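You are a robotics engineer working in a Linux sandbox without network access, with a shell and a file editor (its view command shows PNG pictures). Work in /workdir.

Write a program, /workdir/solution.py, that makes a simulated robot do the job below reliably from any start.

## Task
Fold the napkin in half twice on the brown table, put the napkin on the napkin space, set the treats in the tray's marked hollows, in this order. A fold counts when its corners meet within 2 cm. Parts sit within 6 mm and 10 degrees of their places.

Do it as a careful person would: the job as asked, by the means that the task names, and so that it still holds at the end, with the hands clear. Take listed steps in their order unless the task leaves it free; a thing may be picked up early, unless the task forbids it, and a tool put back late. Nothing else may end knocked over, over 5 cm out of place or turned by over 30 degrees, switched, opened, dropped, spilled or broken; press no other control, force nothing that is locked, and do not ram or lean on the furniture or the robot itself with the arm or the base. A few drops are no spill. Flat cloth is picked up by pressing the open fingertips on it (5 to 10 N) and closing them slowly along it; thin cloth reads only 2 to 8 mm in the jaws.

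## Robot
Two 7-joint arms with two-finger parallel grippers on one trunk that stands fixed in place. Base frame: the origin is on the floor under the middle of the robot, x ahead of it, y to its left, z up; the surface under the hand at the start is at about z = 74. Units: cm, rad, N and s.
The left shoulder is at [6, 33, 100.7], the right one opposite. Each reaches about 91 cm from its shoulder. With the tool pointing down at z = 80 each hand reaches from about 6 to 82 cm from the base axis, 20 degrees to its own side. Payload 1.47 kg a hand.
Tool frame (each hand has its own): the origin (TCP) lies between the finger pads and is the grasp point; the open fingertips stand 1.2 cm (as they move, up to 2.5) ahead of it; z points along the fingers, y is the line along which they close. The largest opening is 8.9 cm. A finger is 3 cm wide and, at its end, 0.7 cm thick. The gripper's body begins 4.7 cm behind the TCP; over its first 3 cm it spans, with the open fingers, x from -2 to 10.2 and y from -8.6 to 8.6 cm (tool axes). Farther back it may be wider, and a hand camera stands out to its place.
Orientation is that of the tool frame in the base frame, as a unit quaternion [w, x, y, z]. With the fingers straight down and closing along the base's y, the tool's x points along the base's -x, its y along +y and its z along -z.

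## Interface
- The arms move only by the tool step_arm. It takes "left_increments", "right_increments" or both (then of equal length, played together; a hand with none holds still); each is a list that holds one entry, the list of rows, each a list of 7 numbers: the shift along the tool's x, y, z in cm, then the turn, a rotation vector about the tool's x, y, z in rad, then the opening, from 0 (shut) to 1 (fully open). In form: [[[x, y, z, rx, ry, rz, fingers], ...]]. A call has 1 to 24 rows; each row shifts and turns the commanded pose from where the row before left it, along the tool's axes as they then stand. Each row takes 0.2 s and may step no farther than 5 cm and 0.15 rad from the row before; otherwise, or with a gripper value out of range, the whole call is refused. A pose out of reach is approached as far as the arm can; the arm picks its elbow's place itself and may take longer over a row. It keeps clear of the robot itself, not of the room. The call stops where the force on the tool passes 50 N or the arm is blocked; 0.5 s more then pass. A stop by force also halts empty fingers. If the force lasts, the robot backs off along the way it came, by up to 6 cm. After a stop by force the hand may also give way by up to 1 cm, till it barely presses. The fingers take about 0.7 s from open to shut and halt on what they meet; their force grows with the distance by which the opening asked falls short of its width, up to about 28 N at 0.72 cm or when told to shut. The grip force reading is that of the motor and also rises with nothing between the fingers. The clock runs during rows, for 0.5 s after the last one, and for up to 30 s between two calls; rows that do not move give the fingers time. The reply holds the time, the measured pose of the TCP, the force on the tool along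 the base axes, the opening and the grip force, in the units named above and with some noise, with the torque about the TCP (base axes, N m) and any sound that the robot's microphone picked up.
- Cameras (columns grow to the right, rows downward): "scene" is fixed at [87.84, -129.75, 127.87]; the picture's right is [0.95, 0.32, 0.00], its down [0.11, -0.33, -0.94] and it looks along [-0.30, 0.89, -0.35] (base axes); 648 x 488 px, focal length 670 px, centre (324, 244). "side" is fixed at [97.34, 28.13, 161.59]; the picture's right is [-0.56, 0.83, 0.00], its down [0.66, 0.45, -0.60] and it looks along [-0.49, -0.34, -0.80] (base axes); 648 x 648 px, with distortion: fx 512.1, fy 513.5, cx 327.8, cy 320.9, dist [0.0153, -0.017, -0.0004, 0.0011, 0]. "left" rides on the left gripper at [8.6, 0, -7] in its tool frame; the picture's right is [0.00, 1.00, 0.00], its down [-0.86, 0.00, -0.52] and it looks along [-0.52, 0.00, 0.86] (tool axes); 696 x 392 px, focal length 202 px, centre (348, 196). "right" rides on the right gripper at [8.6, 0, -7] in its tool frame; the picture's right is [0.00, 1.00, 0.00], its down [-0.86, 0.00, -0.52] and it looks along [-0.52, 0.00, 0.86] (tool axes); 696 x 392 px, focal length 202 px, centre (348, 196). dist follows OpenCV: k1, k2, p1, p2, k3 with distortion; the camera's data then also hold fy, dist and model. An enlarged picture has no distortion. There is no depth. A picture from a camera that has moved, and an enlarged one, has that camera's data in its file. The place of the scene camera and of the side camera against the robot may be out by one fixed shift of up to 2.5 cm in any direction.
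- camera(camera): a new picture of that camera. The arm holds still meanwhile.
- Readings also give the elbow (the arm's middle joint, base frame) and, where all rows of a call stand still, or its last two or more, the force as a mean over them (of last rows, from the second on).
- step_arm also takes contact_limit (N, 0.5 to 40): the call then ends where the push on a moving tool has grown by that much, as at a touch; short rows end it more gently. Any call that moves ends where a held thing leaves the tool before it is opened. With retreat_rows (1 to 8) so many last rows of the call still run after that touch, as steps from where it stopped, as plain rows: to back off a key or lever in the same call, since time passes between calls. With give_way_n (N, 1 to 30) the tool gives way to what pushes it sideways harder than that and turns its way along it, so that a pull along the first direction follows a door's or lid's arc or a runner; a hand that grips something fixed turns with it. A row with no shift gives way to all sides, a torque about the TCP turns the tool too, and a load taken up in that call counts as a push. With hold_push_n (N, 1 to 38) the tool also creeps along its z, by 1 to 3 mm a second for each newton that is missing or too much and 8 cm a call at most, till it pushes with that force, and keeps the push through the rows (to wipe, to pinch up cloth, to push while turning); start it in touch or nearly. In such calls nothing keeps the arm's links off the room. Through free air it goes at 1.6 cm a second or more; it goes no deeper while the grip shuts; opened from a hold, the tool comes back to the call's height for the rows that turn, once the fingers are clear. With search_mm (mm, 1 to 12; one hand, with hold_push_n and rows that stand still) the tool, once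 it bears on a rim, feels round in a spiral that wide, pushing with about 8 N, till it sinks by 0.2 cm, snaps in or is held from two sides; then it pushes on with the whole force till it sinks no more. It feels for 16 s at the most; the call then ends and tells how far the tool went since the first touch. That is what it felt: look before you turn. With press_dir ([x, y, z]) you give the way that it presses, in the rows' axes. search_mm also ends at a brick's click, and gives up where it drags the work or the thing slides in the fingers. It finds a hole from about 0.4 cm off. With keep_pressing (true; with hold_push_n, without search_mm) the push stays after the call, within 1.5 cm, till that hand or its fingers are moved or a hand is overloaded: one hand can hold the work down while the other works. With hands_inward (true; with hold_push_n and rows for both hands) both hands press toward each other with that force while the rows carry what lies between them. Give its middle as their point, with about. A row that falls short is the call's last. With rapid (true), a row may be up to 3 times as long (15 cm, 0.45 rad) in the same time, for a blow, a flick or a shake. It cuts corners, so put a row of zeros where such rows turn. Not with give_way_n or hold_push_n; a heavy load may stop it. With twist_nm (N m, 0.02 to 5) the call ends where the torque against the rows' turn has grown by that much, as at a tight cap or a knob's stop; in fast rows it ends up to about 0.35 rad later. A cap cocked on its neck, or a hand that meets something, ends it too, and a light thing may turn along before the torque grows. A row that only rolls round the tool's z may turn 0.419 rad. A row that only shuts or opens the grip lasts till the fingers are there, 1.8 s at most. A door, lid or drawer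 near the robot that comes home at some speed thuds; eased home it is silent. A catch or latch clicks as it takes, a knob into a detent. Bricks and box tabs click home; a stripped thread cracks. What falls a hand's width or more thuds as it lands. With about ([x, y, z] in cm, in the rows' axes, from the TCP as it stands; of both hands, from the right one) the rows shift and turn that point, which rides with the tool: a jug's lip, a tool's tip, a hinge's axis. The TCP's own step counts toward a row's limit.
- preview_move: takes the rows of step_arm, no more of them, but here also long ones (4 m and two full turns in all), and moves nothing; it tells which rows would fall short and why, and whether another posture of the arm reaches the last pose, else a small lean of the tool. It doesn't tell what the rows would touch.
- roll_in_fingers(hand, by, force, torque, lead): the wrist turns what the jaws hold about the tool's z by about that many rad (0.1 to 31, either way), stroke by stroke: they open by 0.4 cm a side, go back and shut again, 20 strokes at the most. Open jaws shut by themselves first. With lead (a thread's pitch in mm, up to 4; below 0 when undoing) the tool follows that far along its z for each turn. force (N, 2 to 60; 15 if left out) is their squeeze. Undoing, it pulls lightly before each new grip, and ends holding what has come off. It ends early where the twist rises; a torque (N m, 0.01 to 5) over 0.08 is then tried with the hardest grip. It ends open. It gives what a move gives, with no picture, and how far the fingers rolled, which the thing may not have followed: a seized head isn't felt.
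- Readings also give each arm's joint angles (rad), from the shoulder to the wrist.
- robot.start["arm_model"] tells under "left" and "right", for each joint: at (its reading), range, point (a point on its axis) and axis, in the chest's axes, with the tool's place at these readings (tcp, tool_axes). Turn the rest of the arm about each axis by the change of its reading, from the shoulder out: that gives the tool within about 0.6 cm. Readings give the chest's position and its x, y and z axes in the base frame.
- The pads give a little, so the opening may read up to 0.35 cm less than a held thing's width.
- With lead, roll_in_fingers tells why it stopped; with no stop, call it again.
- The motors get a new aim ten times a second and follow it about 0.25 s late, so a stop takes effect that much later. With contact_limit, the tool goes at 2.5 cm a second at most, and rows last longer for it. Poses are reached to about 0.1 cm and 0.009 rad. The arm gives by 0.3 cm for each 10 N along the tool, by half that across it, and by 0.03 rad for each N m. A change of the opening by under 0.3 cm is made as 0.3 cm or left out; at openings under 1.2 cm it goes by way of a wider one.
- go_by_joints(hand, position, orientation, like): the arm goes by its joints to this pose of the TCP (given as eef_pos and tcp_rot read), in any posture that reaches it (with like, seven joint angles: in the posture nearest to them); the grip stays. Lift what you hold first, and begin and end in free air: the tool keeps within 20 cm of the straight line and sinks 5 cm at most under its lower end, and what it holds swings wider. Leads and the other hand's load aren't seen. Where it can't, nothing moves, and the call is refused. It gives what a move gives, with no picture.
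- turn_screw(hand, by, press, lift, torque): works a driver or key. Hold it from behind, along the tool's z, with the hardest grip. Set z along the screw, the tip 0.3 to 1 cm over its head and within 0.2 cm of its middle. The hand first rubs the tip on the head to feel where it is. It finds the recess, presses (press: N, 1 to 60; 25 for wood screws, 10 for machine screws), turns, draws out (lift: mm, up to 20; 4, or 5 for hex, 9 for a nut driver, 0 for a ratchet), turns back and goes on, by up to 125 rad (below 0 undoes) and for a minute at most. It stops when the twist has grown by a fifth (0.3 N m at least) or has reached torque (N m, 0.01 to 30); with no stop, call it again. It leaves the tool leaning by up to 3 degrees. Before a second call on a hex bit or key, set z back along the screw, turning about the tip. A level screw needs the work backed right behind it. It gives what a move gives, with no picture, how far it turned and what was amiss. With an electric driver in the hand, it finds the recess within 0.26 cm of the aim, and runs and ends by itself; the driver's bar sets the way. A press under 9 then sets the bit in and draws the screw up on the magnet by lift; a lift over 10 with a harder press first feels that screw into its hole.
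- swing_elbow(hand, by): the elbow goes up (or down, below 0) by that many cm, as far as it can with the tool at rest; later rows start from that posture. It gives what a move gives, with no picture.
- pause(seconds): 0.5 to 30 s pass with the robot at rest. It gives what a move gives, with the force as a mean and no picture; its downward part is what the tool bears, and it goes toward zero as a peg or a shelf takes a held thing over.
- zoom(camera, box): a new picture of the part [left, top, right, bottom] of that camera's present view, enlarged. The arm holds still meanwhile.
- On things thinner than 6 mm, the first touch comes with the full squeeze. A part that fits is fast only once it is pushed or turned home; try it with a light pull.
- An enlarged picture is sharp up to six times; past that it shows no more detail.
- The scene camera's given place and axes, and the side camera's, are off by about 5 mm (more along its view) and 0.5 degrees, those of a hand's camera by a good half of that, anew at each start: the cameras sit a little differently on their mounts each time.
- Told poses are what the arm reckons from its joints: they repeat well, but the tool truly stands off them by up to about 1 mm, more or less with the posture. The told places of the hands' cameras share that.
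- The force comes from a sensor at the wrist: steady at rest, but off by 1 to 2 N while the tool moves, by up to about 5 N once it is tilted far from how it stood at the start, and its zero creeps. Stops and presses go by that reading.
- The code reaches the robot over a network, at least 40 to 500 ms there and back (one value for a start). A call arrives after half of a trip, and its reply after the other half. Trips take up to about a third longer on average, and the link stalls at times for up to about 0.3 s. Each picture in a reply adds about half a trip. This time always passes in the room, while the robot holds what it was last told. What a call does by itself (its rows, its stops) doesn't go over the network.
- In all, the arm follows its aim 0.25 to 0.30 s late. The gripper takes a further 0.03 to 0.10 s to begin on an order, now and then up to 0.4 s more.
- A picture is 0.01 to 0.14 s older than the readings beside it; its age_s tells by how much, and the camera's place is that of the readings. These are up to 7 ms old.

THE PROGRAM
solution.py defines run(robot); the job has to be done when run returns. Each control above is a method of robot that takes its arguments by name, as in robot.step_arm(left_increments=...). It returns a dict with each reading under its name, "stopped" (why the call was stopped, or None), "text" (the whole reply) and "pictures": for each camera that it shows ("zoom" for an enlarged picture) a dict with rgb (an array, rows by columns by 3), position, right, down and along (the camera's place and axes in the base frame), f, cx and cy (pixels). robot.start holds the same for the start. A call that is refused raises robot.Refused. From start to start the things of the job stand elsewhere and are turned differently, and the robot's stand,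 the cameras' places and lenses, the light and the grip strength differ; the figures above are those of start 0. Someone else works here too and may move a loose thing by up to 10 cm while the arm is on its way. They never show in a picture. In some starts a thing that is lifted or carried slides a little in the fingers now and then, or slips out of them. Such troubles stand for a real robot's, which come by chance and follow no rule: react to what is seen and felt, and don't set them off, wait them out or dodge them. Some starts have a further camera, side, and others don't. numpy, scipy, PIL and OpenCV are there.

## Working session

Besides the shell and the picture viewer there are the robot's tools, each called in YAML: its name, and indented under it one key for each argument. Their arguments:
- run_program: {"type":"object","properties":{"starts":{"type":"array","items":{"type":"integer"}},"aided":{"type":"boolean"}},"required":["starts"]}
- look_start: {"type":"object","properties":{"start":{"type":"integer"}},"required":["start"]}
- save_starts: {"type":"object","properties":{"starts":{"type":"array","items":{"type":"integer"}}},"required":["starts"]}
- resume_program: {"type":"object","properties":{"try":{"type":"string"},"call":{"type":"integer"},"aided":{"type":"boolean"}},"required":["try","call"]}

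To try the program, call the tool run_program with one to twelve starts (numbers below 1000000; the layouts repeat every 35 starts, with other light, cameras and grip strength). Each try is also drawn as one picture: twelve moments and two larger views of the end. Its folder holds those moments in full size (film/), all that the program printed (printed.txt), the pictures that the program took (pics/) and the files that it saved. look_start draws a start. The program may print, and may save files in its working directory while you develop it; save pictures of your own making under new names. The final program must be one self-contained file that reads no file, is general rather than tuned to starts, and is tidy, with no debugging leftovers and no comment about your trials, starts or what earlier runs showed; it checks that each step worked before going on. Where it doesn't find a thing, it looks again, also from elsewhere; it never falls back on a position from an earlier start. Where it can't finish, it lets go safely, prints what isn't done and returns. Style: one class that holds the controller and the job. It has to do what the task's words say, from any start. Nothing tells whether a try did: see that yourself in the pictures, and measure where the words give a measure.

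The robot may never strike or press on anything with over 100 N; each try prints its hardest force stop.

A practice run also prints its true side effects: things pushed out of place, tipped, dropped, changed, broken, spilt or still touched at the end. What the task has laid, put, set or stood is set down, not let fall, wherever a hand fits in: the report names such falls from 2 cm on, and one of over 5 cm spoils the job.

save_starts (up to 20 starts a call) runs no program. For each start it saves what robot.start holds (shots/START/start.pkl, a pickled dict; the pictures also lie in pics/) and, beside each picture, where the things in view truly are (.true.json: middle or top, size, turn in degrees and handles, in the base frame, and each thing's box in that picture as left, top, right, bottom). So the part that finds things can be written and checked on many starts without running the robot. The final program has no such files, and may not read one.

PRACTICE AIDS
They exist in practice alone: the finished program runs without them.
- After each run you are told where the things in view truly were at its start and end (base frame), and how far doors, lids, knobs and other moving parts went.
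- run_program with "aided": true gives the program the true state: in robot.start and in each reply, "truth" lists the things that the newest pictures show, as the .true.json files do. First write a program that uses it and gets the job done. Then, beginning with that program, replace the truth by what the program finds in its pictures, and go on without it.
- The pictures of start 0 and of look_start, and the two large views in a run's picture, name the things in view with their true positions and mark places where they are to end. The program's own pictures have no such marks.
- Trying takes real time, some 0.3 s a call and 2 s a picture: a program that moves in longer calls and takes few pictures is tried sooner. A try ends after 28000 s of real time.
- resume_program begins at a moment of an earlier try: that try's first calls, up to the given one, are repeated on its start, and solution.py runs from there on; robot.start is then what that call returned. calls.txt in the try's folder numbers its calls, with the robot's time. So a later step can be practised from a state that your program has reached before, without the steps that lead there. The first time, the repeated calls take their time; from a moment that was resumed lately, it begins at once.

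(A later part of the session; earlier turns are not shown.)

```bash
cd /workdir && cat src/g_cloth.py
```

```text
    # ---------------------------------------------------------------- napkin

    def see_napkin(self):
        """Look where the napkin lies, and that it lies as neatly as it should; gives its middle and bearing."""
        near, angle, size = self.napkin
        for farther, swing in (0, 0), (10, 40), (16, -40):
            view = self.look('right', near, 0.4 * size[0] + 12 + farther, 0.5 * size[0] + 24 + farther, swing)
            found = self.find_napkin(view, size, near, 12, angle + np.arange(-30, 31, 2.))
            self.note('stray', found and self.stray_cloth(view, *found, size))
            if found and (size == OPEN or self.stray_cloth(view, *found, size) < 3):
                self.napkin = *found, size
                self.note_treats(view, found[0])
                return found
        raise Failed('I do not see the napkin lie flat with its corners together')

    def hindrance(self, waypoints, patches, things):
        """How badly these poses, and these patches (middle, bearing, size) of cloth, fit the arms and the things."""
        total = sum(max(0, 1.3 - outside(things, *patch).min(initial=99)) for patch in patches)
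        for waypoint in waypoints:
            for hand, (position, axes, _) in waypoint.items():
                total += 2 * self.strain(hand, position, axes) + max(0, 2 - clearance(position, axes, 5, things))
        return total

    def plan_fold(self, fold, middle, toward):
        """The (end, direction, lean) that suits this fold and the step after it best."""
        hold, things, (low, high) = fold.hold, self.things(), self.bounds
        size = hold.length + hold.drag + hold.tail + 5, fold.size[1] + 1.5

        def plan(values):
            return at(values, TABLE), values[2], np.clip(values[3], 0, fold.lean)

        def cost(values):
            end, direction, lean = plan(values)
            steps = sum(laying(hold, middle, toward, end, direction, lean), [])[::2]
            poses = [on_crease(hold, *step) for step in steps + leaving(*steps[-1])[-2:]]
            laid, bed = (end - distance * heading(direction) for distance in (fold.behind, size[0] / 2 - 3))
            rim = placed(rectangle(*size), bed, direction)
            if fold.result == STRIP:
                poses += [on_crease(SECOND_FOLD.hold, laid + z * UP, direction + 90) for z in (0, 14)]
            else:
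                poses += [scooping(CARRYING, laid, direction, 9, 4, rise) for rise in (0, 3)]
                rim = np.r_[rim, [laid + 11.5 * heading(direction)]]
            patches = [(tip, turned, (7, size[1])) for tip, turned, _ in steps[1:4]] + [(bed, direction, size)] * 4
            overhang = max(0, low[0] - rim[:, 0].min(), (rim[:, :2] - high).max())
            unusual = ((direction - fold.direction) / 20) ** 2 + ((values[3] - fold.lean) / 22) ** 2
            return self.hindrance(poses, patches, things) + 4 * overhang + unusual + apart(end, HANDY) / 30

        fits, spread = [], np.r_[np.zeros((1, 4)), np.diag([-6, 8, 12, -8])]
        for place, share in (HANDY, 1), (middle[:2], 0.4):
            first = np.array([*place, fold.direction, share * fold.lean])
            fits.append(optimize.minimize(cost, first, method='Nelder-Mead',
                                          options=dict(initial_simplex=first + spread, xatol=0.3, fatol=0.03)))
        best = min(fits, key=lambda fit: fit.fun)
        self.note('plan', best.fun, best.x, best.nfev)
        return plan(best.x)

    def reaching(self, hold, *step):
        """Waypoint on a crease, with the right hand leant outward as far as its reach needs."""
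        for more in range(0, 15, 2):
            waypoint = on_crease(hold._replace(splay=dict(hold.splay, right=hold.splay['right'] + more)), *step)
            if self.spare_reach('right', *waypoint['right'][:2]) > 0.9:
                break
        return waypoint

    def aim(self, fold, hands):
        """Hover over the fold line and give each hand's pose on it as its own camera sees it, or None."""
        hold, (middle, toward, _) = fold.hold, self.napkin
        hover = self.reaching(hold._replace(half=max(hold.half, 11)), middle + 13 * UP, toward, 0, fold.opening)
        if not all([self.travel(hand, *hover[hand]) for hand in hands]):
            return None
        poses = {}
        for hand in hands:
            mark = placed((0, fold.marks[hand]), middle, toward)
            view = self.shoot(hand, mark, 18)
            whole, seen = self.find_napkin(view, fold.size, middle, 11, [toward]), self.crossing(view, mark, toward, 2.2)
            self.note('mark', hand, None if seen is None else (seen, seen - mark))
            if seen is None or whole and abs((whole[0] - middle) @ heading(toward)) > 3:
                return None
            along, across = (seen - mark) @ np.c_[heading(toward), heading(toward + 90)]
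            offset = np.add(fold.offsets[hand], (along, np.clip(across, -0.7, 0.7)))
            poses[hand] = self.reaching(hold, placed(offset, middle, toward), toward)[hand]
        return poses

    def pinch(self, poses, opening):
        """Press the open fingertips on the cloth and close them slowly along it."""
        sunk = tip_ahead(0) - tip_ahead(opening) - 0.9
        self.follow([{hand: (position + sunk * axes[:, 2] + z * UP, axes, opening)
                      for hand, (position, axes, _) in poses.items()} for z in (5, 0)])
        for _ in range(4):
            count = int(max(self.width(hand) for hand in poses) / 0.8) + 3
            shares = np.r_[np.ones(3), np.linspace(1, 0, count + 1), 0, 0]
            rows = {hand + '_increments': [[[0] * 6 + [share * min(self.width(hand) / FULL_OPENING, 1)] for share in shares]]
                    for hand in poses}
            if not self.call('step_arm', hold_push_n=7, **rows)['stopped']:
                break
        self.opening.update(dict.fromkeys(poses, 0.))
        self.note('pinch', [(hand, self.width(hand)) for hand in poses])

    def take_up(self, fold):
        """Pinch the fold line with both hands; a hand that misses a layer aims afresh and tries again."""
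        missed = HANDS
        for attempt in range(3):
            if not (poses := self.aim(fold, missed)):
                break
            self.pinch(poses, min(fold.opening + 0.4 * attempt, FULL_OPENING))
            missed = [hand for hand in HANDS if not fold.least <= self.width(hand) < 1]
            if not missed:
                return True
            self.open_hands(missed)
        if holding := [hand for hand in HANDS if hand not in missed]:
            self.open_hands(holding)
        return False

    def open_hands(self, hands):
        poses = {hand: self.pose(hand) for hand in hands}
        self.follow([{hand: (position + z * UP, axes, opening) for hand, (position, axes) in poses.items()}
                     for z, opening in ((0.3, 1.5), (0.3, 3), (0.3, 4.5), (6, 4.5))])

    def lead(self, hold, steps):
        """Take held cloth through these steps, going on after a stop for as long as it stays in the jaws."""
        route = [self.reaching(hold, *step) for step in steps]
        for _ in range(3):
            if self.follow(route, step=2.2) or min(self.width(hand) for hand in hold.splay) < 0.05:
                break
            here = self.pose('right')[0]
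            route = route[np.argmin([np.linalg.norm(waypoint['right'][0] - here) for waypoint in route]):]

    def lay(self, hold, stages):
        for steps in stages:
            self.lead(hold, steps)
        self.follow([self.reaching(hold, *step) for step in leaving(*stages[-1][-1])])

    def fold(self, fold):
        """Lift the napkin by its middle line, so that it hangs double, and lay it down again."""
        for _ in range(4):
            middle, toward = self.napkin[:2]
            end, direction, lean = self.plan_fold(fold, middle, toward)
            if self.take_up(fold):
                left, right = (position + tip_ahead(0) * axes[:, 2] for position, axes in map(self.pose, HANDS))
                hold = fold.hold._replace(half=apart(left, right) / 2)
                self.lay(hold, laying(hold, (left + right) / 2, toward, end, direction, lean))
                self.napkin = end - fold.behind * heading(direction), direction + fold.quarter, fold.result
            self.park('left')
            self.see_napkin()
            if self.napkin[2] == fold.result:
                return
        raise Failed('I cannot get hold of the napkin')

    def plan_transfer(self, middle, toward):
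        """The hold and stages that take the folded napkin to its space, over the side of the tray that suits best."""
        space, treats, plans = placed(NAPKIN_SPACE, *self.tray), self.obstacles(), []
        for (quarter, awkward), lean in itertools.product(((0, 0), (-90, 1), (90, 1), (180, 5)), (28, 14)):
            direction = toward + wrap(self.tray[1] + quarter - toward - 20) + 20
            hold = CARRYING._replace(back_to_back=direction > toward)
            trip = placed((4.8, 0), middle, toward), toward, placed((4.8, SCOOP_ASIDE - 0.8), space, direction), direction, lean
            under = np.min([outside(treats, tip - 1.5 * heading(turned), turned, (8, 18))
                            for tip, turned, _ in ferrying(*trip)[1]], axis=0) < 1
            stages = ferrying(*trip, treats[under, 2].max(initial=0) + 16)
            poses = [on_crease(hold, *step) for step in sum(stages, [])[::2] + leaving(*stages[-1][-1])[-4:]]
            lane = placed((-15.5, 0), space, direction), direction, (11, 17)
            cost = self.hindrance(poses, [lane] * 4, treats) + awkward + abs(direction - toward) / 100 - lean / 14
            plans.append((cost, hold, stages))
        self.note('transfer', [(cost, stages[-1][-1][1], stages[1][0][0][2]) for cost, _, stages in plans])
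        return min(plans, key=lambda plan: plan[0])[1:]

    def scoop(self, hold, middle, toward, depth):
        """Slide one finger under the second crease and shut the other on it; True if all layers are in the jaws."""
        pose = functools.partial(scooping, hold, middle, toward)
        if not self.travel('right', *pose(9, 4, 12)['right']):
            return False
        self.follow([pose(9, 4, rise) for rise in (4, 0)])
        self.follow([pose(8 - depth, opening) for opening in (*np.linspace(4, 0, 9), 0, 0)], step=0.7)
        self.note('scoop', self.width('right'))
        if self.width('right') > 0.175:
            return True
        self.follow([pose(8 - depth, opening) for opening in (1, 2, 3)] + [pose(10, 3, rise) for rise in (0.5, 10)], step=2)
        return False

    def move_napkin(self):
        """Put the folded napkin on its space."""
        for attempt in range(4):
            self.view_tray()
            middle, toward = self.see_napkin()
            middle = placed((0, SCOOP_ASIDE), middle, toward)
            hold, stages = self.plan_transfer(middle, toward)
            if self.scoop(hold, middle, toward, 3.2 + 0.4 * attempt):
                break
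        else:
            raise Failed('I cannot get hold of the folded napkin')
        self.lay(hold, stages)
        self.napkin = at(placed(NAPKIN_SPACE, *self.tray), TRAY_FLOOR + 0.2), stages[-1][-1][1], SQUARE
        self.see_napkin()
```

```bash
cd /workdir && cat src/a_head.py
```

```text
"""Fold a napkin twice, lay it on its space in the tray, then set the treats in their hollows."""
import functools
import itertools
from collections import namedtuple

import cv2
import numpy as np
from scipy import ndimage, optimize
from scipy.spatial.transform import Rotation

HANDS = ('left', 'right')
UP = np.array([0., 0., 1.])
TABLE = 74.0
FULL_OPENING = 8.89
CAMERA_IN_TOOL = np.array([8.6, 0., -7.])
CLEAR_RAY = np.array([-0.24, 0., 0.97])  # middle of the view that the fingers leave free (tool axes)
REST_POSTURE = np.array([0., 0., 0., 2., 0., 1., 0.])
EASY_REACH = 83  # from a shoulder along the table
HANDY = np.array([42., 12.])  # where both hands work with ease
MOUNT_ERROR = np.array([0.25, 0.25, 0.3, 0.005, 0.005, 0.005])  # usual shift and turn of a hand camera

NAPKIN, PITCH, BAND = 32.0, 6.4, 1.8  # side, and spacing and width of its green bands


class Failed(Exception):
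    """A step could not be done."""


def heading(degrees):
    return np.array([np.cos(np.radians(degrees)), np.sin(np.radians(degrees)), 0.])


def bearing(v):
    return np.degrees(np.arctan2(v[1], v[0]))


def wrap(degrees, period=360.):
    return (degrees + period / 2) % period - period / 2


def tilt(direction):
    return np.degrees(np.arccos(np.clip(direction[2], -1, 1)))


def at(point, z):
    return np.array([point[0], point[1], z], float)


def apart(a, b):
    return np.hypot(a[0] - b[0], a[1] - b[1])


def turn(axis, degrees):
    return Rotation.from_rotvec(np.asarray(axis) * np.radians(degrees)).as_matrix()


def leaning(toward, degrees):
    """Rotation that tips the hand's body toward a bearing."""
    return turn(heading(toward + 90), degrees)


def pointing_down(camera_side):
    """Tool axes with the fingers straight down and the camera on the given bearing."""
    return np.stack([heading(camera_side), heading(camera_side - 90), -UP], axis=1)


def lean_of(axes):
    """Degrees by which a hand's body leans away from its camera's side."""
    return np.degrees(np.arctan2(axes[2, 0], -axes[2, 2]))


def tip_ahead(opening):
    """How far the fingertips stand ahead of the TCP."""
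    return np.interp(opening, [0, 3, 4.5, 6, 7, 8, 8.9], [2.5, 2.47, 2.36, 2.15, 1.9, 1.6, 1.2])


def redness(rgb):
    return (rgb[..., 0] - rgb[..., 1]) / (rgb[..., 0] + rgb[..., 1] + 20)


def plaid(along, across):
    """The napkin's redness at these distances from a crossing of its bands."""
    band = [np.clip(0.5 + 5 * (BAND / 2 - np.abs(wrap(d, PITCH))), 0, 1) for d in (along[:, None], across[None, :])]
    return (0.6 - np.maximum(*band)).astype(np.float32)


def best_match(image, template):
    """Correlation of the template's best fit and the (row, column) of its middle there."""
    scores = cv2.matchTemplate(np.nan_to_num(image, nan=0.15), template, cv2.TM_CCOEFF_NORMED)
    row, column = np.unravel_index(scores.argmax(), scores.shape)
    scores = np.pad(scores, 1, mode='reflect')
    lines = scores[row:row + 3, column + 1], scores[row + 1, column:column + 3]
    fraction = [0.5 * (a - c) / min(a - 2 * b + c, -1e-6) for a, b, c in lines]
    return scores.max(), np.array([row, column]) + fraction + (np.array(template.shape) - 1) / 2


def place_of(places, index):
    return places[0, 0] + index[0] * (places[1, 0] - places[0, 0]) + index[1] * (places[0, 1] - places[0, 0])


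def brightness(rgb):
    return np.log(rgb[..., 1] + rgb[..., 2] + 40)


def yellowness(rgb):
    return 1.5 * np.log(rgb[..., 0] + rgb[..., 1] + 40)


def warmth(rgb):
    return np.log(np.maximum(rgb[..., 0] - rgb[..., 2], 0) + 40)


def depth_of_colour(rgb):
    return 2 * np.log((rgb[..., 0] + 20) / (rgb[..., 1] + rgb[..., 2] + 40))


def ring(radius, sign=1, centre=(0, 0)):
    """Outline rows (x, y, nx, ny); the normals point inward for sign 1."""
    out = np.array([heading(a)[:2] for a in np.arange(0, 360, 10)])
    return np.c_[centre + radius * out, -sign * out]


def polygon(corners, sign=1):
    """Outline rows of a counter-clockwise polygon."""
    rows = []
    for a, b in zip(np.array(corners, float), np.roll(corners, -1, axis=0)):
        length = np.linalg.norm(b - a)
        normal = sign * np.array([a[1] - b[1], b[0] - a[0]]) / length
        count = int(np.ceil(length / 0.6))
        rows += [np.r_[a + (b - a) * (n + 0.5) / count, normal] for n in range(count)]
    return np.array(rows)


def rectangle(length, width, sign=1, centre=(0, 0)):
    return polygon(np.array([(-1, -1), (1, -1), (1, 1), (-1, 1)]) * [length / 2, width / 2] + centre, sign)


def mirrored(side):
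    """Outline rows of a shape that is the same on both sides of its axis."""
    return polygon([(x, -y) for x, y in side] + side[::-1])


def placed(local, centre, angle):
    """Points given along and to the left of a bearing, in the base frame."""
    local = np.asarray(local, float)
    return centre + local[..., :1] * heading(angle) + local[..., 1:2] * heading(angle + 90)


def outside(points, centre, angle, size):
    """How far points lie outside a rectangle; below zero within it."""
    local = (points - centre) @ np.c_[heading(angle), heading(angle + 90)]
    return (np.abs(local) - np.divide(size, 2)).max(-1)


# How the hands hold a crease. half: half their spacing; splay: how far each leans outward
# length: cloth that hangs from the fingertips; tilt: their lean as it touches down
# drag, tail: how far it is drawn along while and after it is lowered
Hold = namedtuple('Hold', 'half splay back_to_back length tilt drag tail skew', defaults=[0])
CARRYING = Hold(0.0, {'right': 0}, True, 13.8, 25, 2.5, 1.8)
SCOOP_LEAN, SCOOP_ASIDE = 40, 0.7

# size, result: the napkin before and after; offsets: of each pinch from its even place; marks: the crossings by them
# least: what the jaws read with all layers in them; direction, lean: how it is best laid down
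# behind: where its middle then lies from the fingertips; quarter: the turn from there to its new bearing
Fold = namedtuple('Fold', 'hold size result offsets marks opening least direction lean behind quarter')
OPEN, STRIP, SQUARE = (NAPKIN, NAPKIN), (NAPKIN, NAPKIN / 2), (NAPKIN / 2, NAPKIN / 2)
FIRST_FOLD = Fold(Hold(14.0, {'left': 0, 'right': 0}, False, 13.7, 15, 2.0, 0.7, -5.5), OPEN, STRIP,
                  {'left': (-0.08, 0), 'right': (-0.17, 0)}, {'left': -12.8, 'right': 12.8}, 4.6, 0.08, 110, 35, 5.3, 90)
SECOND_FOLD = Fold(Hold(5.7, {'left': 12, 'right': 12}, True, 11.55, 25, 3.5, 3.0), STRIP, SQUARE,
                   {'left': (-0.56, 0.3), 'right': (-0.56, -0.6)}, {'left': -1.6, 'right': 4.8}, FULL_OPENING, 0.18, 200, 0, 2.9, 0)


def on_crease(hold, middle, toward, lean=0., opening=None):
    """Waypoint with the shut fingertips on a crease that is to be laid down toward a bearing."""
    waypoint = {}
    for hand, splay in hold.splay.items():
        side = toward + (90 if hand == 'right' else -90)
        axes = leaning(toward, lean) @ leaning(side, splay) @ pointing_down(hold.skew + (side if hold.back_to_back else toward - 90))
        tip = middle + hold.half * heading(side) + 1.5 * np.sin(np.radians(splay)) * UP
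        waypoint[hand] = tip - tip_ahead(0) * axes[:, 2], axes, opening
    return waypoint


def laying(hold, start, toward, end, direction, lean):
    """Two lists of (fingertips, bearing, lean): cloth is lifted at start and carried hanging, then laid flat up to end."""
    forward, run = heading(direction), hold.length + hold.drag
    touch = end - (run + hold.tail) * forward
    hanging = touch - 1.5 * forward + (hold.length + 2) * UP
    carried = [(at(start + share * (hanging - start), hanging[2]), toward + share * (direction - toward),
                hold.tilt * share ** 2) for share in np.linspace(0, 1, 9)] + [(hanging, direction, hold.tilt)]
    sinking = [(touch + run * (1 - (1 - share) ** 1.4) * forward + np.interp(share, (0, 1), (hold.length - 0.3, 1.5)) * UP,
                direction, np.interp(share, (0.3, 0.9), (hold.tilt, lean))) for share in np.linspace(0, 1, 9)]
    return carried, sinking + [(end + z * UP, direction, lean) for z in (1.5, 1 + lean / 150)]


def leaving(tip, toward, lean):
    """(fingertips, bearing, lean, opening) by which a crease that has been laid down is let go."""
    steps = [(tip, toward, lean, opening) for opening in np.interp(range(4), (0, 2), (1.3, 4 - lean / 16))]
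    return steps + [(tip + ahead * heading(toward) + rise * UP, toward, lean * (rise < 5), None)
                    for ahead, rise in ((2, 1.8), (2 + lean / 25, 3.7), (3 + lean / 25, 12))]


def scooping(hold, middle, toward, ahead, opening, rise=0.):
    """Waypoint with the lower fingertip just off the table, this far from the napkin's middle toward its crease."""
    axes = on_crease(hold, middle, toward, SCOOP_LEAN)['right'][1]
    lower = leaning(toward, SCOOP_LEAN) @ heading(toward)
    lip = at(middle + ahead * heading(toward), TABLE + 0.08 - 0.7 * lower[2] + rise)
    return {'right': (lip - lower * opening / 2 - axes[:, 2] * tip_ahead(opening), axes, opening)}


def ferrying(start, toward, end, direction, lean, height=0.):
    """Three lists of (fingertips, bearing, lean): scooped cloth is lifted, carried hanging and drawn over a rim to end."""
    rising = [(at(start + ahead * heading(toward), TABLE + z), toward, SCOOP_LEAN)
              for ahead, z in ((0.3, 1.5), (0.3, 4), (-0.5, 7), (-2, 10), (-4, 12.5), (-4.5, 15))]
    sinking = [(at(end - short * heading(direction), TABLE + z), direction, np.interp(short, (5, 13), (lean, SCOOP_LEAN)))
               for short, z in ((22, 15), (20.5, 13), (18.5, 11), (16, 8.7), (13, 6.5), (10, 5), (7, 4), (4, 3.1),
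                                (2, 2.6), (0, 2.3), (0, 2))]
    first, last = rising[-1][0], sinking[0][0]
    hanging = [(at(first + share * (last - first), max(height, last[2])), toward + share * (direction - toward), SCOOP_LEAN)
               for share in np.linspace(0, 1, 7)]
    return rising, hanging, sinking


# outline, level: what is seen from above and how high it lies; bulge: how round it is there; turns: bearings to try
# tint: green's share between blue and red; squeeze: opening asked of the jaws; grip: height of the fingertips
Treat = namedtuple('Treat', 'outline level bulge turns features least tint width squeeze height grip hollow')
CARROT = mirrored([(-5.8, 0.9), (-4.6, 1.26), (1.2, 1.15), (4.95, 0.85), (5.9, 0.28)])
BOTTLE = mirrored([(-5.35, 2.4), (1.0, 2.4), (3.3, 1.5), (4.4, 1.5)])
FALLEN = 'fallen milk'
PIE = np.r_[ring(2.13, -1), polygon([heading(36 * n)[:2] * (0.95 if n % 2 else 2.0) for n in range(10)])]
TREATS = {
    'carrot': Treat(CARROT, 1.1, 1.1, range(0, 360, 6), [warmth], 0.78, (0.2, 0.6), 2.3, 1.5, 2.5, 0.2, (4.43, 0.)),
    'pie': Treat(PIE, 2.7, 0, range(0, 72, 9), [brightness], 0.45, None, 5.4, 4.9, 2.9, 1.25, (9.62, -4.5)),
    'apple': Treat(ring(2.65), 2.6, 2.8, [0], [redness, depth_of_colour], 0.5, (-0.6, 0.18), 5.5, 4.0, 4.8, 1.3, (17.03, -4.5)),
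    'orange': Treat(ring(2.8), 2.2, 2.2, [0], [warmth, depth_of_colour, yellowness], 0.55, (0.2, 0.8), 5.5, 3.8, 4.4, 1.25, (17.03, 6.2)),
    'milk': Treat(ring(1.62), 10.2, 0, [0], [redness, depth_of_colour], 0.6, (-0.6, 0.18), 4.8, 4.0, 10.4, 4.0, (9.62, 6.2)),
    FALLEN: Treat(BOTTLE, 2.4, 2.0, range(0, 360, 6), [brightness], 0.7, None, 4.8, 4.0, 4.8, 0.4, (9.62, 6.2)),
}
WANTED, LONG = [name for name in TREATS if name != FALLEN], ('carrot', FALLEN)
STEMS = {'apple': 2.5, 'orange': 2.2}  # how far the dark stalk or calyx lies from the fruit's middle
ASKEW = 12  # degrees by which a stem may seem to lean
DIRECTIONS = np.array([turn(UP, 137.508 * n) @ [np.sqrt(1 - z * z), 0, z] for n, z in enumerate(np.linspace(1, -1, 3000))])
TRAY_TOP, TRAY_FLOOR, TRAY_SIZE = TABLE + 1.8, TABLE + 0.8, (41.3, 23.0)
NAPKIN_SPACE, SPACE_SIDE = (-9.15, 0.), 20.85
TRAY_FRAME = np.r_[rectangle(*TRAY_SIZE), rectangle(SPACE_SIDE, SPACE_SIDE, -1, NAPKIN_SPACE),
                   rectangle(3.2, 14, -1, TREATS['carrot'].hollow)]
HOLLOWS = {name: ring(radius, -1, TREATS[name].hollow)
           for name, radius in (('pie', 2.6), ('apple', 2.4), ('orange', 2.4), ('milk', 2.55))}


def in_hand_boxes(opening):
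    """The room that a hand takes, as (lowest, highest) corners in the tool's axes."""
    return np.array([((-1.5, -opening / 2 - 1.0, -1), (1.5, opening / 2 + 1.0, 2.5)),
                     ((-2, -opening / 2 - 2.5, -4), (2, opening / 2 + 2.5, -1)),
                     ((-2, -8.6, -11), (2, 8.6, -4)),
                     ((2, -3, -13), (10.5, 3, -4.7)),
                     ((-4.5, -6.5, -26), (4.5, 6.5, -7.7))])


def surface(name, centre, angle):
    """Points on the sides and top of a treat whose outline lies at this place."""
    treat = TREATS[name]
    shape = treat.outline if name in LONG else ring(treat.width / 2)
    sections = [(1, treat.level), (0.6, treat.height)]
    if name == 'milk':
        sections = [(1, 2), (1, 4), (1, 6), (0.8, 8), (0.7, treat.height)]
    return np.concatenate([placed(size * shape[::2, :2], centre + (z - treat.level) * UP, angle)
                           for size, z in sections])


def holding(name, centre, floor, side, lean, roll=0.):
    """Pose of the hand round a treat that stands on a floor, with the camera on the given side."""
    treat = TREATS[name]
    axes = turn(heading(side), roll) @ leaning(side + 180, lean) @ pointing_down(side)
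    lowest = np.abs(axes[2]) @ [1.3, treat.width / 2 + 0.5, tip_ahead(treat.width)]
    contact = at(centre, floor + min(treat.level, treat.grip + 1.5))
    return contact + axes[:, 2] * (floor + treat.grip + lowest - contact[2]) / axes[2, 2], axes


def clearance(position, axes, opening, obstacles):
    local = ((obstacles - position) @ axes)[:, None]
    low, high = in_hand_boxes(opening).transpose(1, 0, 2)
    return np.linalg.norm(np.maximum(np.maximum(low - local, local - high), 0), axis=2).min(initial=99)
```

```bash
cd /workdir && cat src/b_motion.py src/c_camera.py src/d_napkin_vision.py src/i_job.py
```

```text
class TreatTrayJob:
    def __init__(self, robot):
        self.robot = robot
        self.now = robot.start
        self.chest = np.array(robot.start['chest position'], float)
        self.opening = {h: min(FULL_OPENING, robot.start[h + '_grip_width']) for h in HANDS}
        self.mount = {h: np.zeros(6) for h in HANDS}
        self.tray = None  # middle, bearing
        self.napkin = None  # middle, bearing, size; its creases lie ahead and to the right
        self.bounds = None  # lowest and highest corner of the area that is known to be table
        self.treats, self.seated = {}, set()

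    # ---------------------------------------------------------------- arms

    def call(self, control, **arguments):
        reply = getattr(self.robot, control)(**arguments)
        if 'left_eef_pos' in reply:
            self.now = reply
        return reply

    def pose(self, hand):
        w, x, y, z = self.now[hand + '_tcp_rot']
        return np.array(self.now[hand + '_eef_pos'], float), Rotation.from_quat([x, y, z, w]).as_matrix()

    def width(self, hand):
        return self.now[hand + '_grip_width']

    def shoulder(self, hand):
        return self.chest + self.robot.start['arm_model'][hand]['point'][0]

    def outward(self, hand, point):
        return bearing(point - self.shoulder(hand))

    def spare_reach(self, hand, position, axes):
        """Length left in the arm at this pose, below zero when it is out of reach."""
        span = position - 24.7 * axes[:, 2] - self.shoulder(hand)
        along = span @ axes[:, 2]
        return 64.9 - np.hypot(along, np.sqrt(span @ span - along ** 2) - 7.6)

    def strain(self, hand, position, axes):
        """By how much a pose is too far from the shoulder, or too near to it or to the rest of the robot."""
        wrist, spare = position - 24.7 * axes[:, 2], self.spare_reach(hand, position, axes)
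        other = apart(wrist, self.shoulder(HANDS[hand == 'left']))
        return max(1 - spare, (spare - 42) / 2, (22 - other) / 4,
                   (self.chest[0] + 17 - wrist[0]) / 4 * (abs(wrist[1]) < 33), 0)

    def posture(self, hand, position, axes):
        """Joint angles for a pose, with the elbow up and the wrist far from its limits."""
        model = self.robot.start['arm_model'][hand]
        points, directions = np.array(model['point']) + self.chest, np.array(model['axis'], float)
        low, high = np.array(model['range']).T
        angles = REST_POSTURE.copy()
        for step in range(80):
            rotation, shift, joints = np.eye(3), np.zeros(3), []
            for point, axis, change in zip(points, directions, angles - model['at']):
                joints.append((rotation @ point + shift, rotation @ axis))
                local = turn(axis, np.degrees(change))
                shift, rotation = shift + rotation @ (point - local @ point), rotation @ local
            tcp = rotation @ (self.chest + model['tcp']) + shift
            twist = Rotation.from_matrix(axes @ np.array(model['tool_axes']) @ rotation.T).as_rotvec()
            error = np.r_[(position - tcp) / 30, twist]
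            if step >= 40 and np.linalg.norm(error) < 2e-3:
                break
            jacobian = np.array([np.r_[np.cross(a, tcp - p) / 30, a] for p, a in joints]).T
            inverse = jacobian.T @ np.linalg.inv(jacobian @ jacobian.T + 1e-3 * np.eye(6))
            change = inverse @ error
            if step < 40:
                change += 0.3 * (np.eye(7) - inverse @ jacobian) @ (REST_POSTURE - angles)
            angles = np.clip(angles + change / max(1, np.abs(change).max() / 0.4), low + 0.08, high - 0.08)
        return angles

    def follow(self, waypoints, step=4.0, **options):
        """Move through waypoints {hand: (position, axes, opening or None)}; True if the last was reached."""
        last = {h: self.pose(h) for h in waypoints[0]}
        rows = {h: [] for h in last}
        for waypoint in waypoints:
            twists = {h: Rotation.from_matrix(last[h][1].T @ waypoint[h][1]).as_rotvec() for h in last}
            count = int(np.ceil(max(max(np.linalg.norm(waypoint[h][0] - last[h][0]) / step,
                                        np.linalg.norm(twists[h]) / 0.14, 0.5) for h in last)))
            for hand, (position, axes, opening) in waypoint.items():
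                if opening is not None:
                    self.opening[hand] = opening
                shift, frame = (position - last[hand][0]) / count, last[hand][1]
                for _ in range(count):
                    row = np.r_[frame.T @ shift, twists[hand] / count, self.opening[hand] / FULL_OPENING]
                    rows[hand].append(row.tolist())
                    frame = frame @ Rotation.from_rotvec(twists[hand] / count).as_matrix()
                last[hand] = position, axes
        for first in range(0, len(rows[hand]), 24):
            increments = {h + '_increments': [rows[h][first:first + 24]] for h in rows}
            if self.call('step_arm', **increments, **options)['stopped']:
                return False
        return all(self.is_at(h, *last[h]) for h in last)

    def is_at(self, hand, position, axes):
        here, frame = self.pose(hand)
        return np.linalg.norm(here - position) < 0.6 and Rotation.from_matrix(frame.T @ axes).magnitude() < 0.05

    def move(self, hand, position, axes=None, opening=None, **options):
        axes = self.pose(hand)[1] if axes is None else axes
        return self.follow([{hand: (position, axes, opening)}], **options)

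    def set_opening(self, hand, openings):
        position, axes = self.pose(hand)
        self.follow([{hand: (position, axes, opening)} for opening in openings])

    def aloft(self, hand, position, axes):
        """A place above all things on the table, over this one or as near to that as the arm reaches."""
        high = at(position, max(position[2], TABLE + 20))
        return high - 1.2 * max(0, 1 - self.spare_reach(hand, high, axes)) * heading(self.outward(hand, high))

    def travel(self, hand, position, axes, opening=None):
        """Bring an empty hand to a pose in free air, in a good posture."""
        if self.pose(hand)[0][2] < TABLE + 19:
            self.move(hand, self.aloft(hand, *self.pose(hand)))
        high = self.aloft(hand, position, axes)
        x, y, z, w = Rotation.from_matrix(axes).as_quat().tolist()
        try:
            self.call('go_by_joints', hand=hand, position=high.tolist(), orientation=[w, x, y, z],
                      like=self.posture(hand, high, axes).tolist())
        except self.robot.Refused:
            self.move(hand, high, axes)
        if opening is None and self.is_at(hand, position, axes):
            return True
        return self.follow([{hand: (high, axes, opening)}, {hand: (position, axes, None)}])

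    def park(self, hand):
        side = 1 if hand == 'left' else -1
        self.travel(hand, self.shoulder(hand) + [36, 14 * side, 10], pointing_down(20 * side), FULL_OPENING)

    # ------------------------------------------------------------- cameras

    def projection(self, picture, mount=None):
        """3 x 4 camera matrix of a hand's picture, with the camera's mounting error taken out."""
        mount = self.mount[picture['hand']] if mount is None else mount
        told = np.array([picture['right'], picture['down'], picture['along']])
        axes = Rotation.from_rotvec(mount[3:]).as_matrix() @ told
        lens = np.array([[picture['f'], 0, picture['cx'] - 0.5], [0, picture['f'], picture['cy'] - 0.5], [0, 0, 1]])
        return lens @ np.c_[axes, -axes @ (picture['position'] + told.T @ mount[:3])]

    def pixels(self, picture, points, mount=None):
        matrix = self.projection(picture, mount)
        seen = np.asarray(points) @ matrix[:, :3].T + matrix[:, 3]
        return seen[..., :2] / seen[..., 2:]

    def on_plane(self, picture, pixels, z):
        matrix = self.projection(picture)
        inverse = np.linalg.inv(matrix[:, :3])
        eye = -inverse @ matrix[:, 3]
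        pixels = np.asarray(pixels, float)
        rays = np.concatenate([pixels, np.ones_like(pixels[..., :1])], axis=-1) @ inverse.T
        return eye + rays * (z - eye[2]) / rays[..., 2:]

    def shoot(self, hand, target, radius):
        """Enlarged picture of a ball of this radius round the target, from where the hand is."""
        position, axes = self.pose(hand)
        corners = target + radius * np.array([heading(a) for a in range(0, 360, 30)])
        x, y, z = ((corners - position) @ axes - CAMERA_IN_TOOL).T
        depth = np.maximum(0.856 * z - 0.517 * x, 1)
        lens = self.robot.start['pictures'][hand]
        size = np.array(lens['rgb'].shape[1::-1])
        seen = lens['f'] * np.c_[y, -0.856 * x - 0.517 * z] / depth[:, None] + [lens['cx'], lens['cy']]
        low, high = np.clip(seen.min(0), 0, size), np.clip(seen.max(0), 0, size)
        extent = size * np.clip(np.max((high - low) / size), 1 / 6, 1)
        low = np.clip((low + high - extent) / 2, 0, size - extent)
        reply = self.call('zoom', camera=hand, box=np.r_[low, low + extent].round().astype(int).tolist())
        return dict(reply['pictures']['zoom'], hand=hand)

    def viewpoint(self, hand, target, distance, swing=0., slant=0.):
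        """Pose from which the camera sees the target; swing turns the hand, slant leans it aside and out of glare."""
        out = self.outward(hand, target)
        overhead = leaning(out + 90, slant) @ leaning(out + swing + 180, 14) @ pointing_down(out + swing)
        for lean in range(0, 50, 4):
            axes = leaning(out + 180, lean) @ overhead
            position = target - axes @ (distance * CLEAR_RAY + CAMERA_IN_TOOL)
            if self.spare_reach(hand, position, axes) > 2:
                break
        return position, axes

    def look(self, hand, target, radius, distance, swing=0., slant=0.):
        self.travel(hand, *self.viewpoint(hand, target, distance, swing, slant))
        return self.shoot(hand, target, radius)

    def sample(self, picture, points, blur=0.):
        """Colours at a 2-D array of places, smoothed over about blur cm; NaN outside the picture."""
        image = picture['rgb'].astype(np.float32)
        sigma = blur * picture['f'] / np.linalg.norm(points.reshape(-1, 3).mean(0) - picture['position'])
        if sigma > 0.3:
            image = cv2.GaussianBlur(image, (0, 0), sigma)
        return cv2.remap(image, self.pixels(picture, points).astype(np.float32), None, cv2.INTER_LINEAR,
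                         borderValue=(np.nan,) * 3)

    def top_view(self, picture, centre, angle, half, scale):
        """The picture laid flat on the centre's level: rows run along the bearing, columns to its left."""
        along, across = (np.arange(-round(h * scale), round(h * scale) + 1) / scale for h in half)
        places = centre + along[:, None, None] * heading(angle) + across[None, :, None] * heading(angle + 90)
        return self.sample(picture, places, 0.4 / scale), places

    # ------------------------------------------------------ seeing the napkin

    def find_napkin(self, picture, size, near, radius, angles):
        """Middle and bearing of the napkin's top layer of this size, on the level of near, or None."""
        along, across = (np.arange(-side / 2 - 1, side / 2 + 1.1, 0.4) for side in size)
        template = plaid(along - (NAPKIN - size[0]) / 2, across + (NAPKIN - size[1]) / 2)
        template[np.abs(along) > size[0] / 2] = template[:, np.abs(across) > size[1] / 2] = 0.2
        fits = []
        for angle in angles:
            view, places = self.top_view(picture, near, angle, np.divide(size, 2) + 1 + radius, 2.5)
            score, index = best_match(redness(view), template)
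            fits.append((score, place_of(places, index), angle))
        score, middle, angle = max(fits, key=lambda fit: fit[0])
        self.note('napkin', size, score, middle, angle)
        return (middle, angle) if score > 0.5 else None

    def stray_cloth(self, picture, middle, angle, size):
        """Area of the red cloth that shows more than a fold's tolerance outside the top layer."""
        view, places = self.top_view(picture, middle, angle, np.divide(size, 2) + 3, 5)
        red, beyond = redness(view), outside(places, middle, angle, size)
        limit = (np.nanpercentile(red[beyond < 0], 75) + np.nanmedian(red[beyond > 2])) / 2
        return np.sum(red[beyond > 2] > limit) / 25

    def crossing(self, picture, near, angle, slack=1.3):
        """The crossing of two bands that lies near a place, on that place's level, or None."""
        steps = np.arange(-2, 2.01, 0.1)
        view, places = self.top_view(picture, near, angle, (2 + slack,) * 2, 10)
        score, index = best_match(redness(view), plaid(steps, steps))
        found = place_of(places, index)
        whole = not np.isnan(view[tuple(slice(max(0, round(i) - 18), round(i) + 19) for i in index)]).any()
        return found if score > 0.7 and whole and np.abs(index / 10 - 2 - slack).max() < slack - 0.05 else None

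    def calibrate(self, hand, pictures, middle, angle):
        """Find how a hand's camera truly sits on its mount, from several views of the plaid."""
        grid = np.array([middle + PITCH * (i * heading(angle) + k * heading(angle + 90))
                         for i in range(-2, 3) for k in range(-2, 3)])
        sightings = []
        for picture in pictures:
            found = [self.crossing(picture, place, angle) for place in grid]
            seen = [n for n, place in enumerate(found) if place is not None]
            if len(seen) >= 6:
                sightings.append((picture, seen, self.pixels(picture, [found[n] for n in seen])))

        def residuals(values):
            mount, offsets = values[:6] * MOUNT_ERROR, values[6:].reshape(-1, 3)
            parts = [values[:6], (offsets / [20, 20, 0.05]).ravel()]
            for picture, seen, pixels in sightings:
                weight = np.linalg.norm(picture['position'] - middle) / picture['f'] / 0.03
                parts.append((self.pixels(picture, (grid + offsets)[seen], mount) - pixels).ravel() * weight)
            return np.concatenate(parts)

        fit = optimize.least_squares(residuals, np.zeros(6 + grid.size), method='lm')
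        fit = optimize.least_squares(residuals, fit.x, loss='soft_l1', x_scale='jac', max_nfev=30)
        if len(sightings) < 3 or np.median(np.abs(fit.fun)) > 2 or np.abs(fit.x[:6]).max() > 5:
            return False
        self.mount[hand] = fit.x[:6] * MOUNT_ERROR
        return True

    # ------------------------------------------------------------------- job

    def withdraw(self, hand):
        """Set down whatever a hand still holds, and take it clear of the table."""
        if 0.05 < self.width(hand) and self.opening[hand] < self.width(hand) and self.now[hand + '_finger_force'] > 1.5:
            self.move(hand, at(self.pose(hand)[0], TABLE + 3), step=0.5, contact_limit=5)
            self.set_opening(hand, np.linspace(self.width(hand), min(self.width(hand) + 3, FULL_OPENING), 5))
        self.park(hand)

    def work(self):
        steps = {'look round': self.survey,
                 'fold the napkin in half': lambda: self.fold(FIRST_FOLD),
                 'fold it in half again': lambda: self.fold(SECOND_FOLD),
                 'put it on the napkin space': self.move_napkin,
                 'set the treats in their hollows': self.set_treats}
        for number, step in enumerate(steps.values()):
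            try:
                step()
            except (Failed, self.robot.Refused) as trouble:
                print(f"{trouble}. Not done: {'; '.join(list(steps)[number:])}.")
                break
        else:
            print('The napkin lies folded on its space and all treats sit in their hollows.')
        for hand in HANDS:
            self.withdraw(hand)

    def note(self, *a):
        pass


def run(robot):
    TreatTrayJob(robot).work()
```

```bash
cd /workdir && cat al.py means.py; python al.py 048; python means.py 048; ls runs/048_start1016 runs/048_start1016/film
```

```text
"""per run: corner offsets (along | across, about their mean) of strip, square, tray"""
import sys,glob,re,numpy as np
f=lambda x:' '.join('%4.1f'%v for v in x)
for p in sys.argv[1:]:
  out=[]
  for r in sorted(glob.glob(f'runs/{p}_*')):
    t=open(r+'/log.txt').read(); v=re.search(r' VAR (.*)',t); line=''
    for k in 'strip','square','tray':
        m=re.findall(r'CLOTH %s gap ([\d.]+) along \[(.*?)\] across \[(.*?)\].*top ([\d.]+)'%k,t)
        if not m: continue
        m=m[-1] if k!='strip' else m[0]; al,ac=np.array(m[1].split(),float),np.array(m[2].split(),float)
        if k=='strip': line+=' %s /%s'%(f([al[0]-al[3],al[1]-al[2]]),f([ac[0]-ac[3],ac[1]-ac[2]]))
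        else: line+=' | %s /%s =%.1f'%(f(al-al.mean()),f(ac-ac.mean()),float(m[0]))
    out.append('%-4s %4s'%(v and v[1],r.split('start')[1])+line+(' ^%.1f'%(float(m[3])-74.8) if m else ''))
  print('\n'.join(sorted(out)))
import sys,glob,re,numpy as np
np.set_printoptions(precision=2,suppress=True,linewidth=200,floatmode='fixed')
for p in sys.argv[1:]:
  D={}
  for r in sorted(glob.glob(f'runs/{p.split(":")[0]}_*')):
    try: t=open(r+'/log.txt').read()
    except: continue
    v=re.search(r' VAR (.*)',t); v=v[1] if v and ':' in p else ''
    for k in 'strip','square','tray':
        m=re.findall(r'CLOTH %s gap ([\d.]+) along \[(.*?)\] across \[(.*?)\].*top ([\d.]+)'%k,t)
        if not m: continue
        m=m[-1] if k!='strip' else m[0]; al,ac=np.array(m[1].split(),float),np.array(m[2].split(),float)
        if k=='strip': x=[al[0]-al[3],al[1]-al[2],ac[0]-ac[3],ac[1]-ac[2],ac[3],ac[2]]
        else: x=np.r_[al-al.mean(),ac-ac.mean()]
        if float(m[0])<3: D.setdefault((k,v),[]).append(np.r_[x,float(m[0])])
  for k in sorted(D,key=lambda k:(k[1],['strip','square','tray'].index(k[0]))):
    X=np.array(D[k]); print(p,'%-7s %-6s'%k,len(X),X.mean(0),'sd',X.std(0))
0    1015 -0.2 -0.1 /-0.3  0.4 | -0.2 -0.4  0.5  0.1 / 0.2  0.0 -0.2  0.0 =0.9 | -0.3 -0.6  0.2  0.7 /-0.1 -0.1  0.0  0.1 =1.4 ^1.7
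1    1016  0.1  0.2 /-0.2 -0.1 |  0.0 -0.6  0.1  0.5 /-0.7  0.0  0.7 -0.1 =1.3 | -1.0 -0.1  1.4 -0.3 /-0.7  0.2  0.7 -0.3 =2.9 ^2.1
10   1025  0.0  0.3 /-0.1  0.3 | -0.7 -0.8  0.4  0.9 /-0.6  0.0  0.5  0.1 =1.8 | -0.8 -0.3  0.2  0.8 /-0.6 -0.1  0.2  0.6 =2.0 ^2.0
11   1026  0.1  0.2 / 0.1  0.2 | -0.1 -0.6  0.4  0.1 / 0.2 -0.4  0.3 -0.2 =1.2 |  0.0 -0.2 -0.2  0.2 / 0.2  0.1  0.2 -0.5 =0.7 ^2.4
12   1027 -0.1  0.0 /-0.3 -0.2 | -0.4  0.1 -0.5  0.7 / 0.0 -0.2 -0.4  0.5 =1.6 | -0.7  0.5 -0.1  0.2 /-0.1  0.1 -0.4  0.3 =1.2 ^2.7
2    1017  0.1  0.1 /-0.3  0.1 |  0.4 -0.7 -0.3  0.7 / 0.1 -0.5 -0.3  0.6 =1.8 |  0.3 -0.4 -0.2  0.4 / 0.3 -0.4 -0.2  0.3 =1.1 ^1.8
3    1018 -0.2 -0.1 /-0.3  0.3 | -0.0 -0.4 -0.0  0.5 /-0.1 -0.0 -0.1  0.3 =1.0 | -0.2 -0.3 -0.3  0.7 / 0.0 -0.6 -0.1  0.6 =1.6 ^3.2
4    1019  0.0 -0.2 /-0.4  0.0 |  0.3 -0.2 -0.2  0.3 / 0.2 -0.4  0.0  0.1 =0.8 |  0.2 -0.3  0.3 -0.2 / 0.6 -0.4 -0.3  0.2 =1.1 ^1.9
5    1020  0.2  0.3 / 0.1 -0.1 | -0.2 -0.2  0.2  0.3 / 0.1 -0.1  0.5 -0.6 =1.2 | -0.2 -0.3  0.3  0.2 / 0.2 -0.2  0.8 -0.7 =1.7 ^3.9
6    1021 -0.1  0.0 /-0.4  0.2 | -0.3  0.1 -0.2  0.3 /-0.3  0.2 -0.0  0.2 =0.9 | -0.3  0.1 -0.4  0.7 / 0.0  0.0 -0.3  0.3 =1.3 ^3.4
7    1022  0.0  0.1 / 0.1  0.1 |  0.1 -0.7  0.5  0.2 / 0.1 -0.2  0.3 -0.3 =1.2 | -0.2 -0.5  0.6  0.0 /-0.2  0.1  0.6 -0.6 =1.3 ^2.3
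8    1023  0.1  0.1 /-0.3  0.1 |  0.1 -0.6 -0.2  0.6 / 0.1 -0.3 -0.2  0.4 =1.4 |  0.3 -0.1 -0.4  0.4 / 0.4 -0.0 -0.4  0.1 =1.1 ^3.2
048 strip          12 [ 0.00  0.07 -0.19  0.11  7.85  7.79  0.33] sd [0.12 0.15 0.18 0.18 0.13 0.14 0.07]
048 square         12 [-0.09 -0.41  0.06  0.44 -0.06 -0.13  0.09  0.10  1.25] sd [0.28 0.30 0.33 0.25 0.29 0.20 0.34 0.32 0.31]
048 tray           12 [-0.24 -0.21  0.13  0.33 -0.00 -0.11  0.07  0.05  1.46] sd [0.39 0.28 0.50 0.35 0.36 0.24 0.42 0.41 0.55]
runs/048_start1016:
calls.txt
cams.txt
film
film.png
log.txt
pics
printed.txt
sheet.png
solution.py

runs/048_start1016/film:
00_0s.png
01_28s.png
02_48s.png
03_74s.png
04_98s.png
05_125s.png
06_161s.png
07_195s.png
08_246s.png
09_307s.png
10_362s.png
11_427s.png
```

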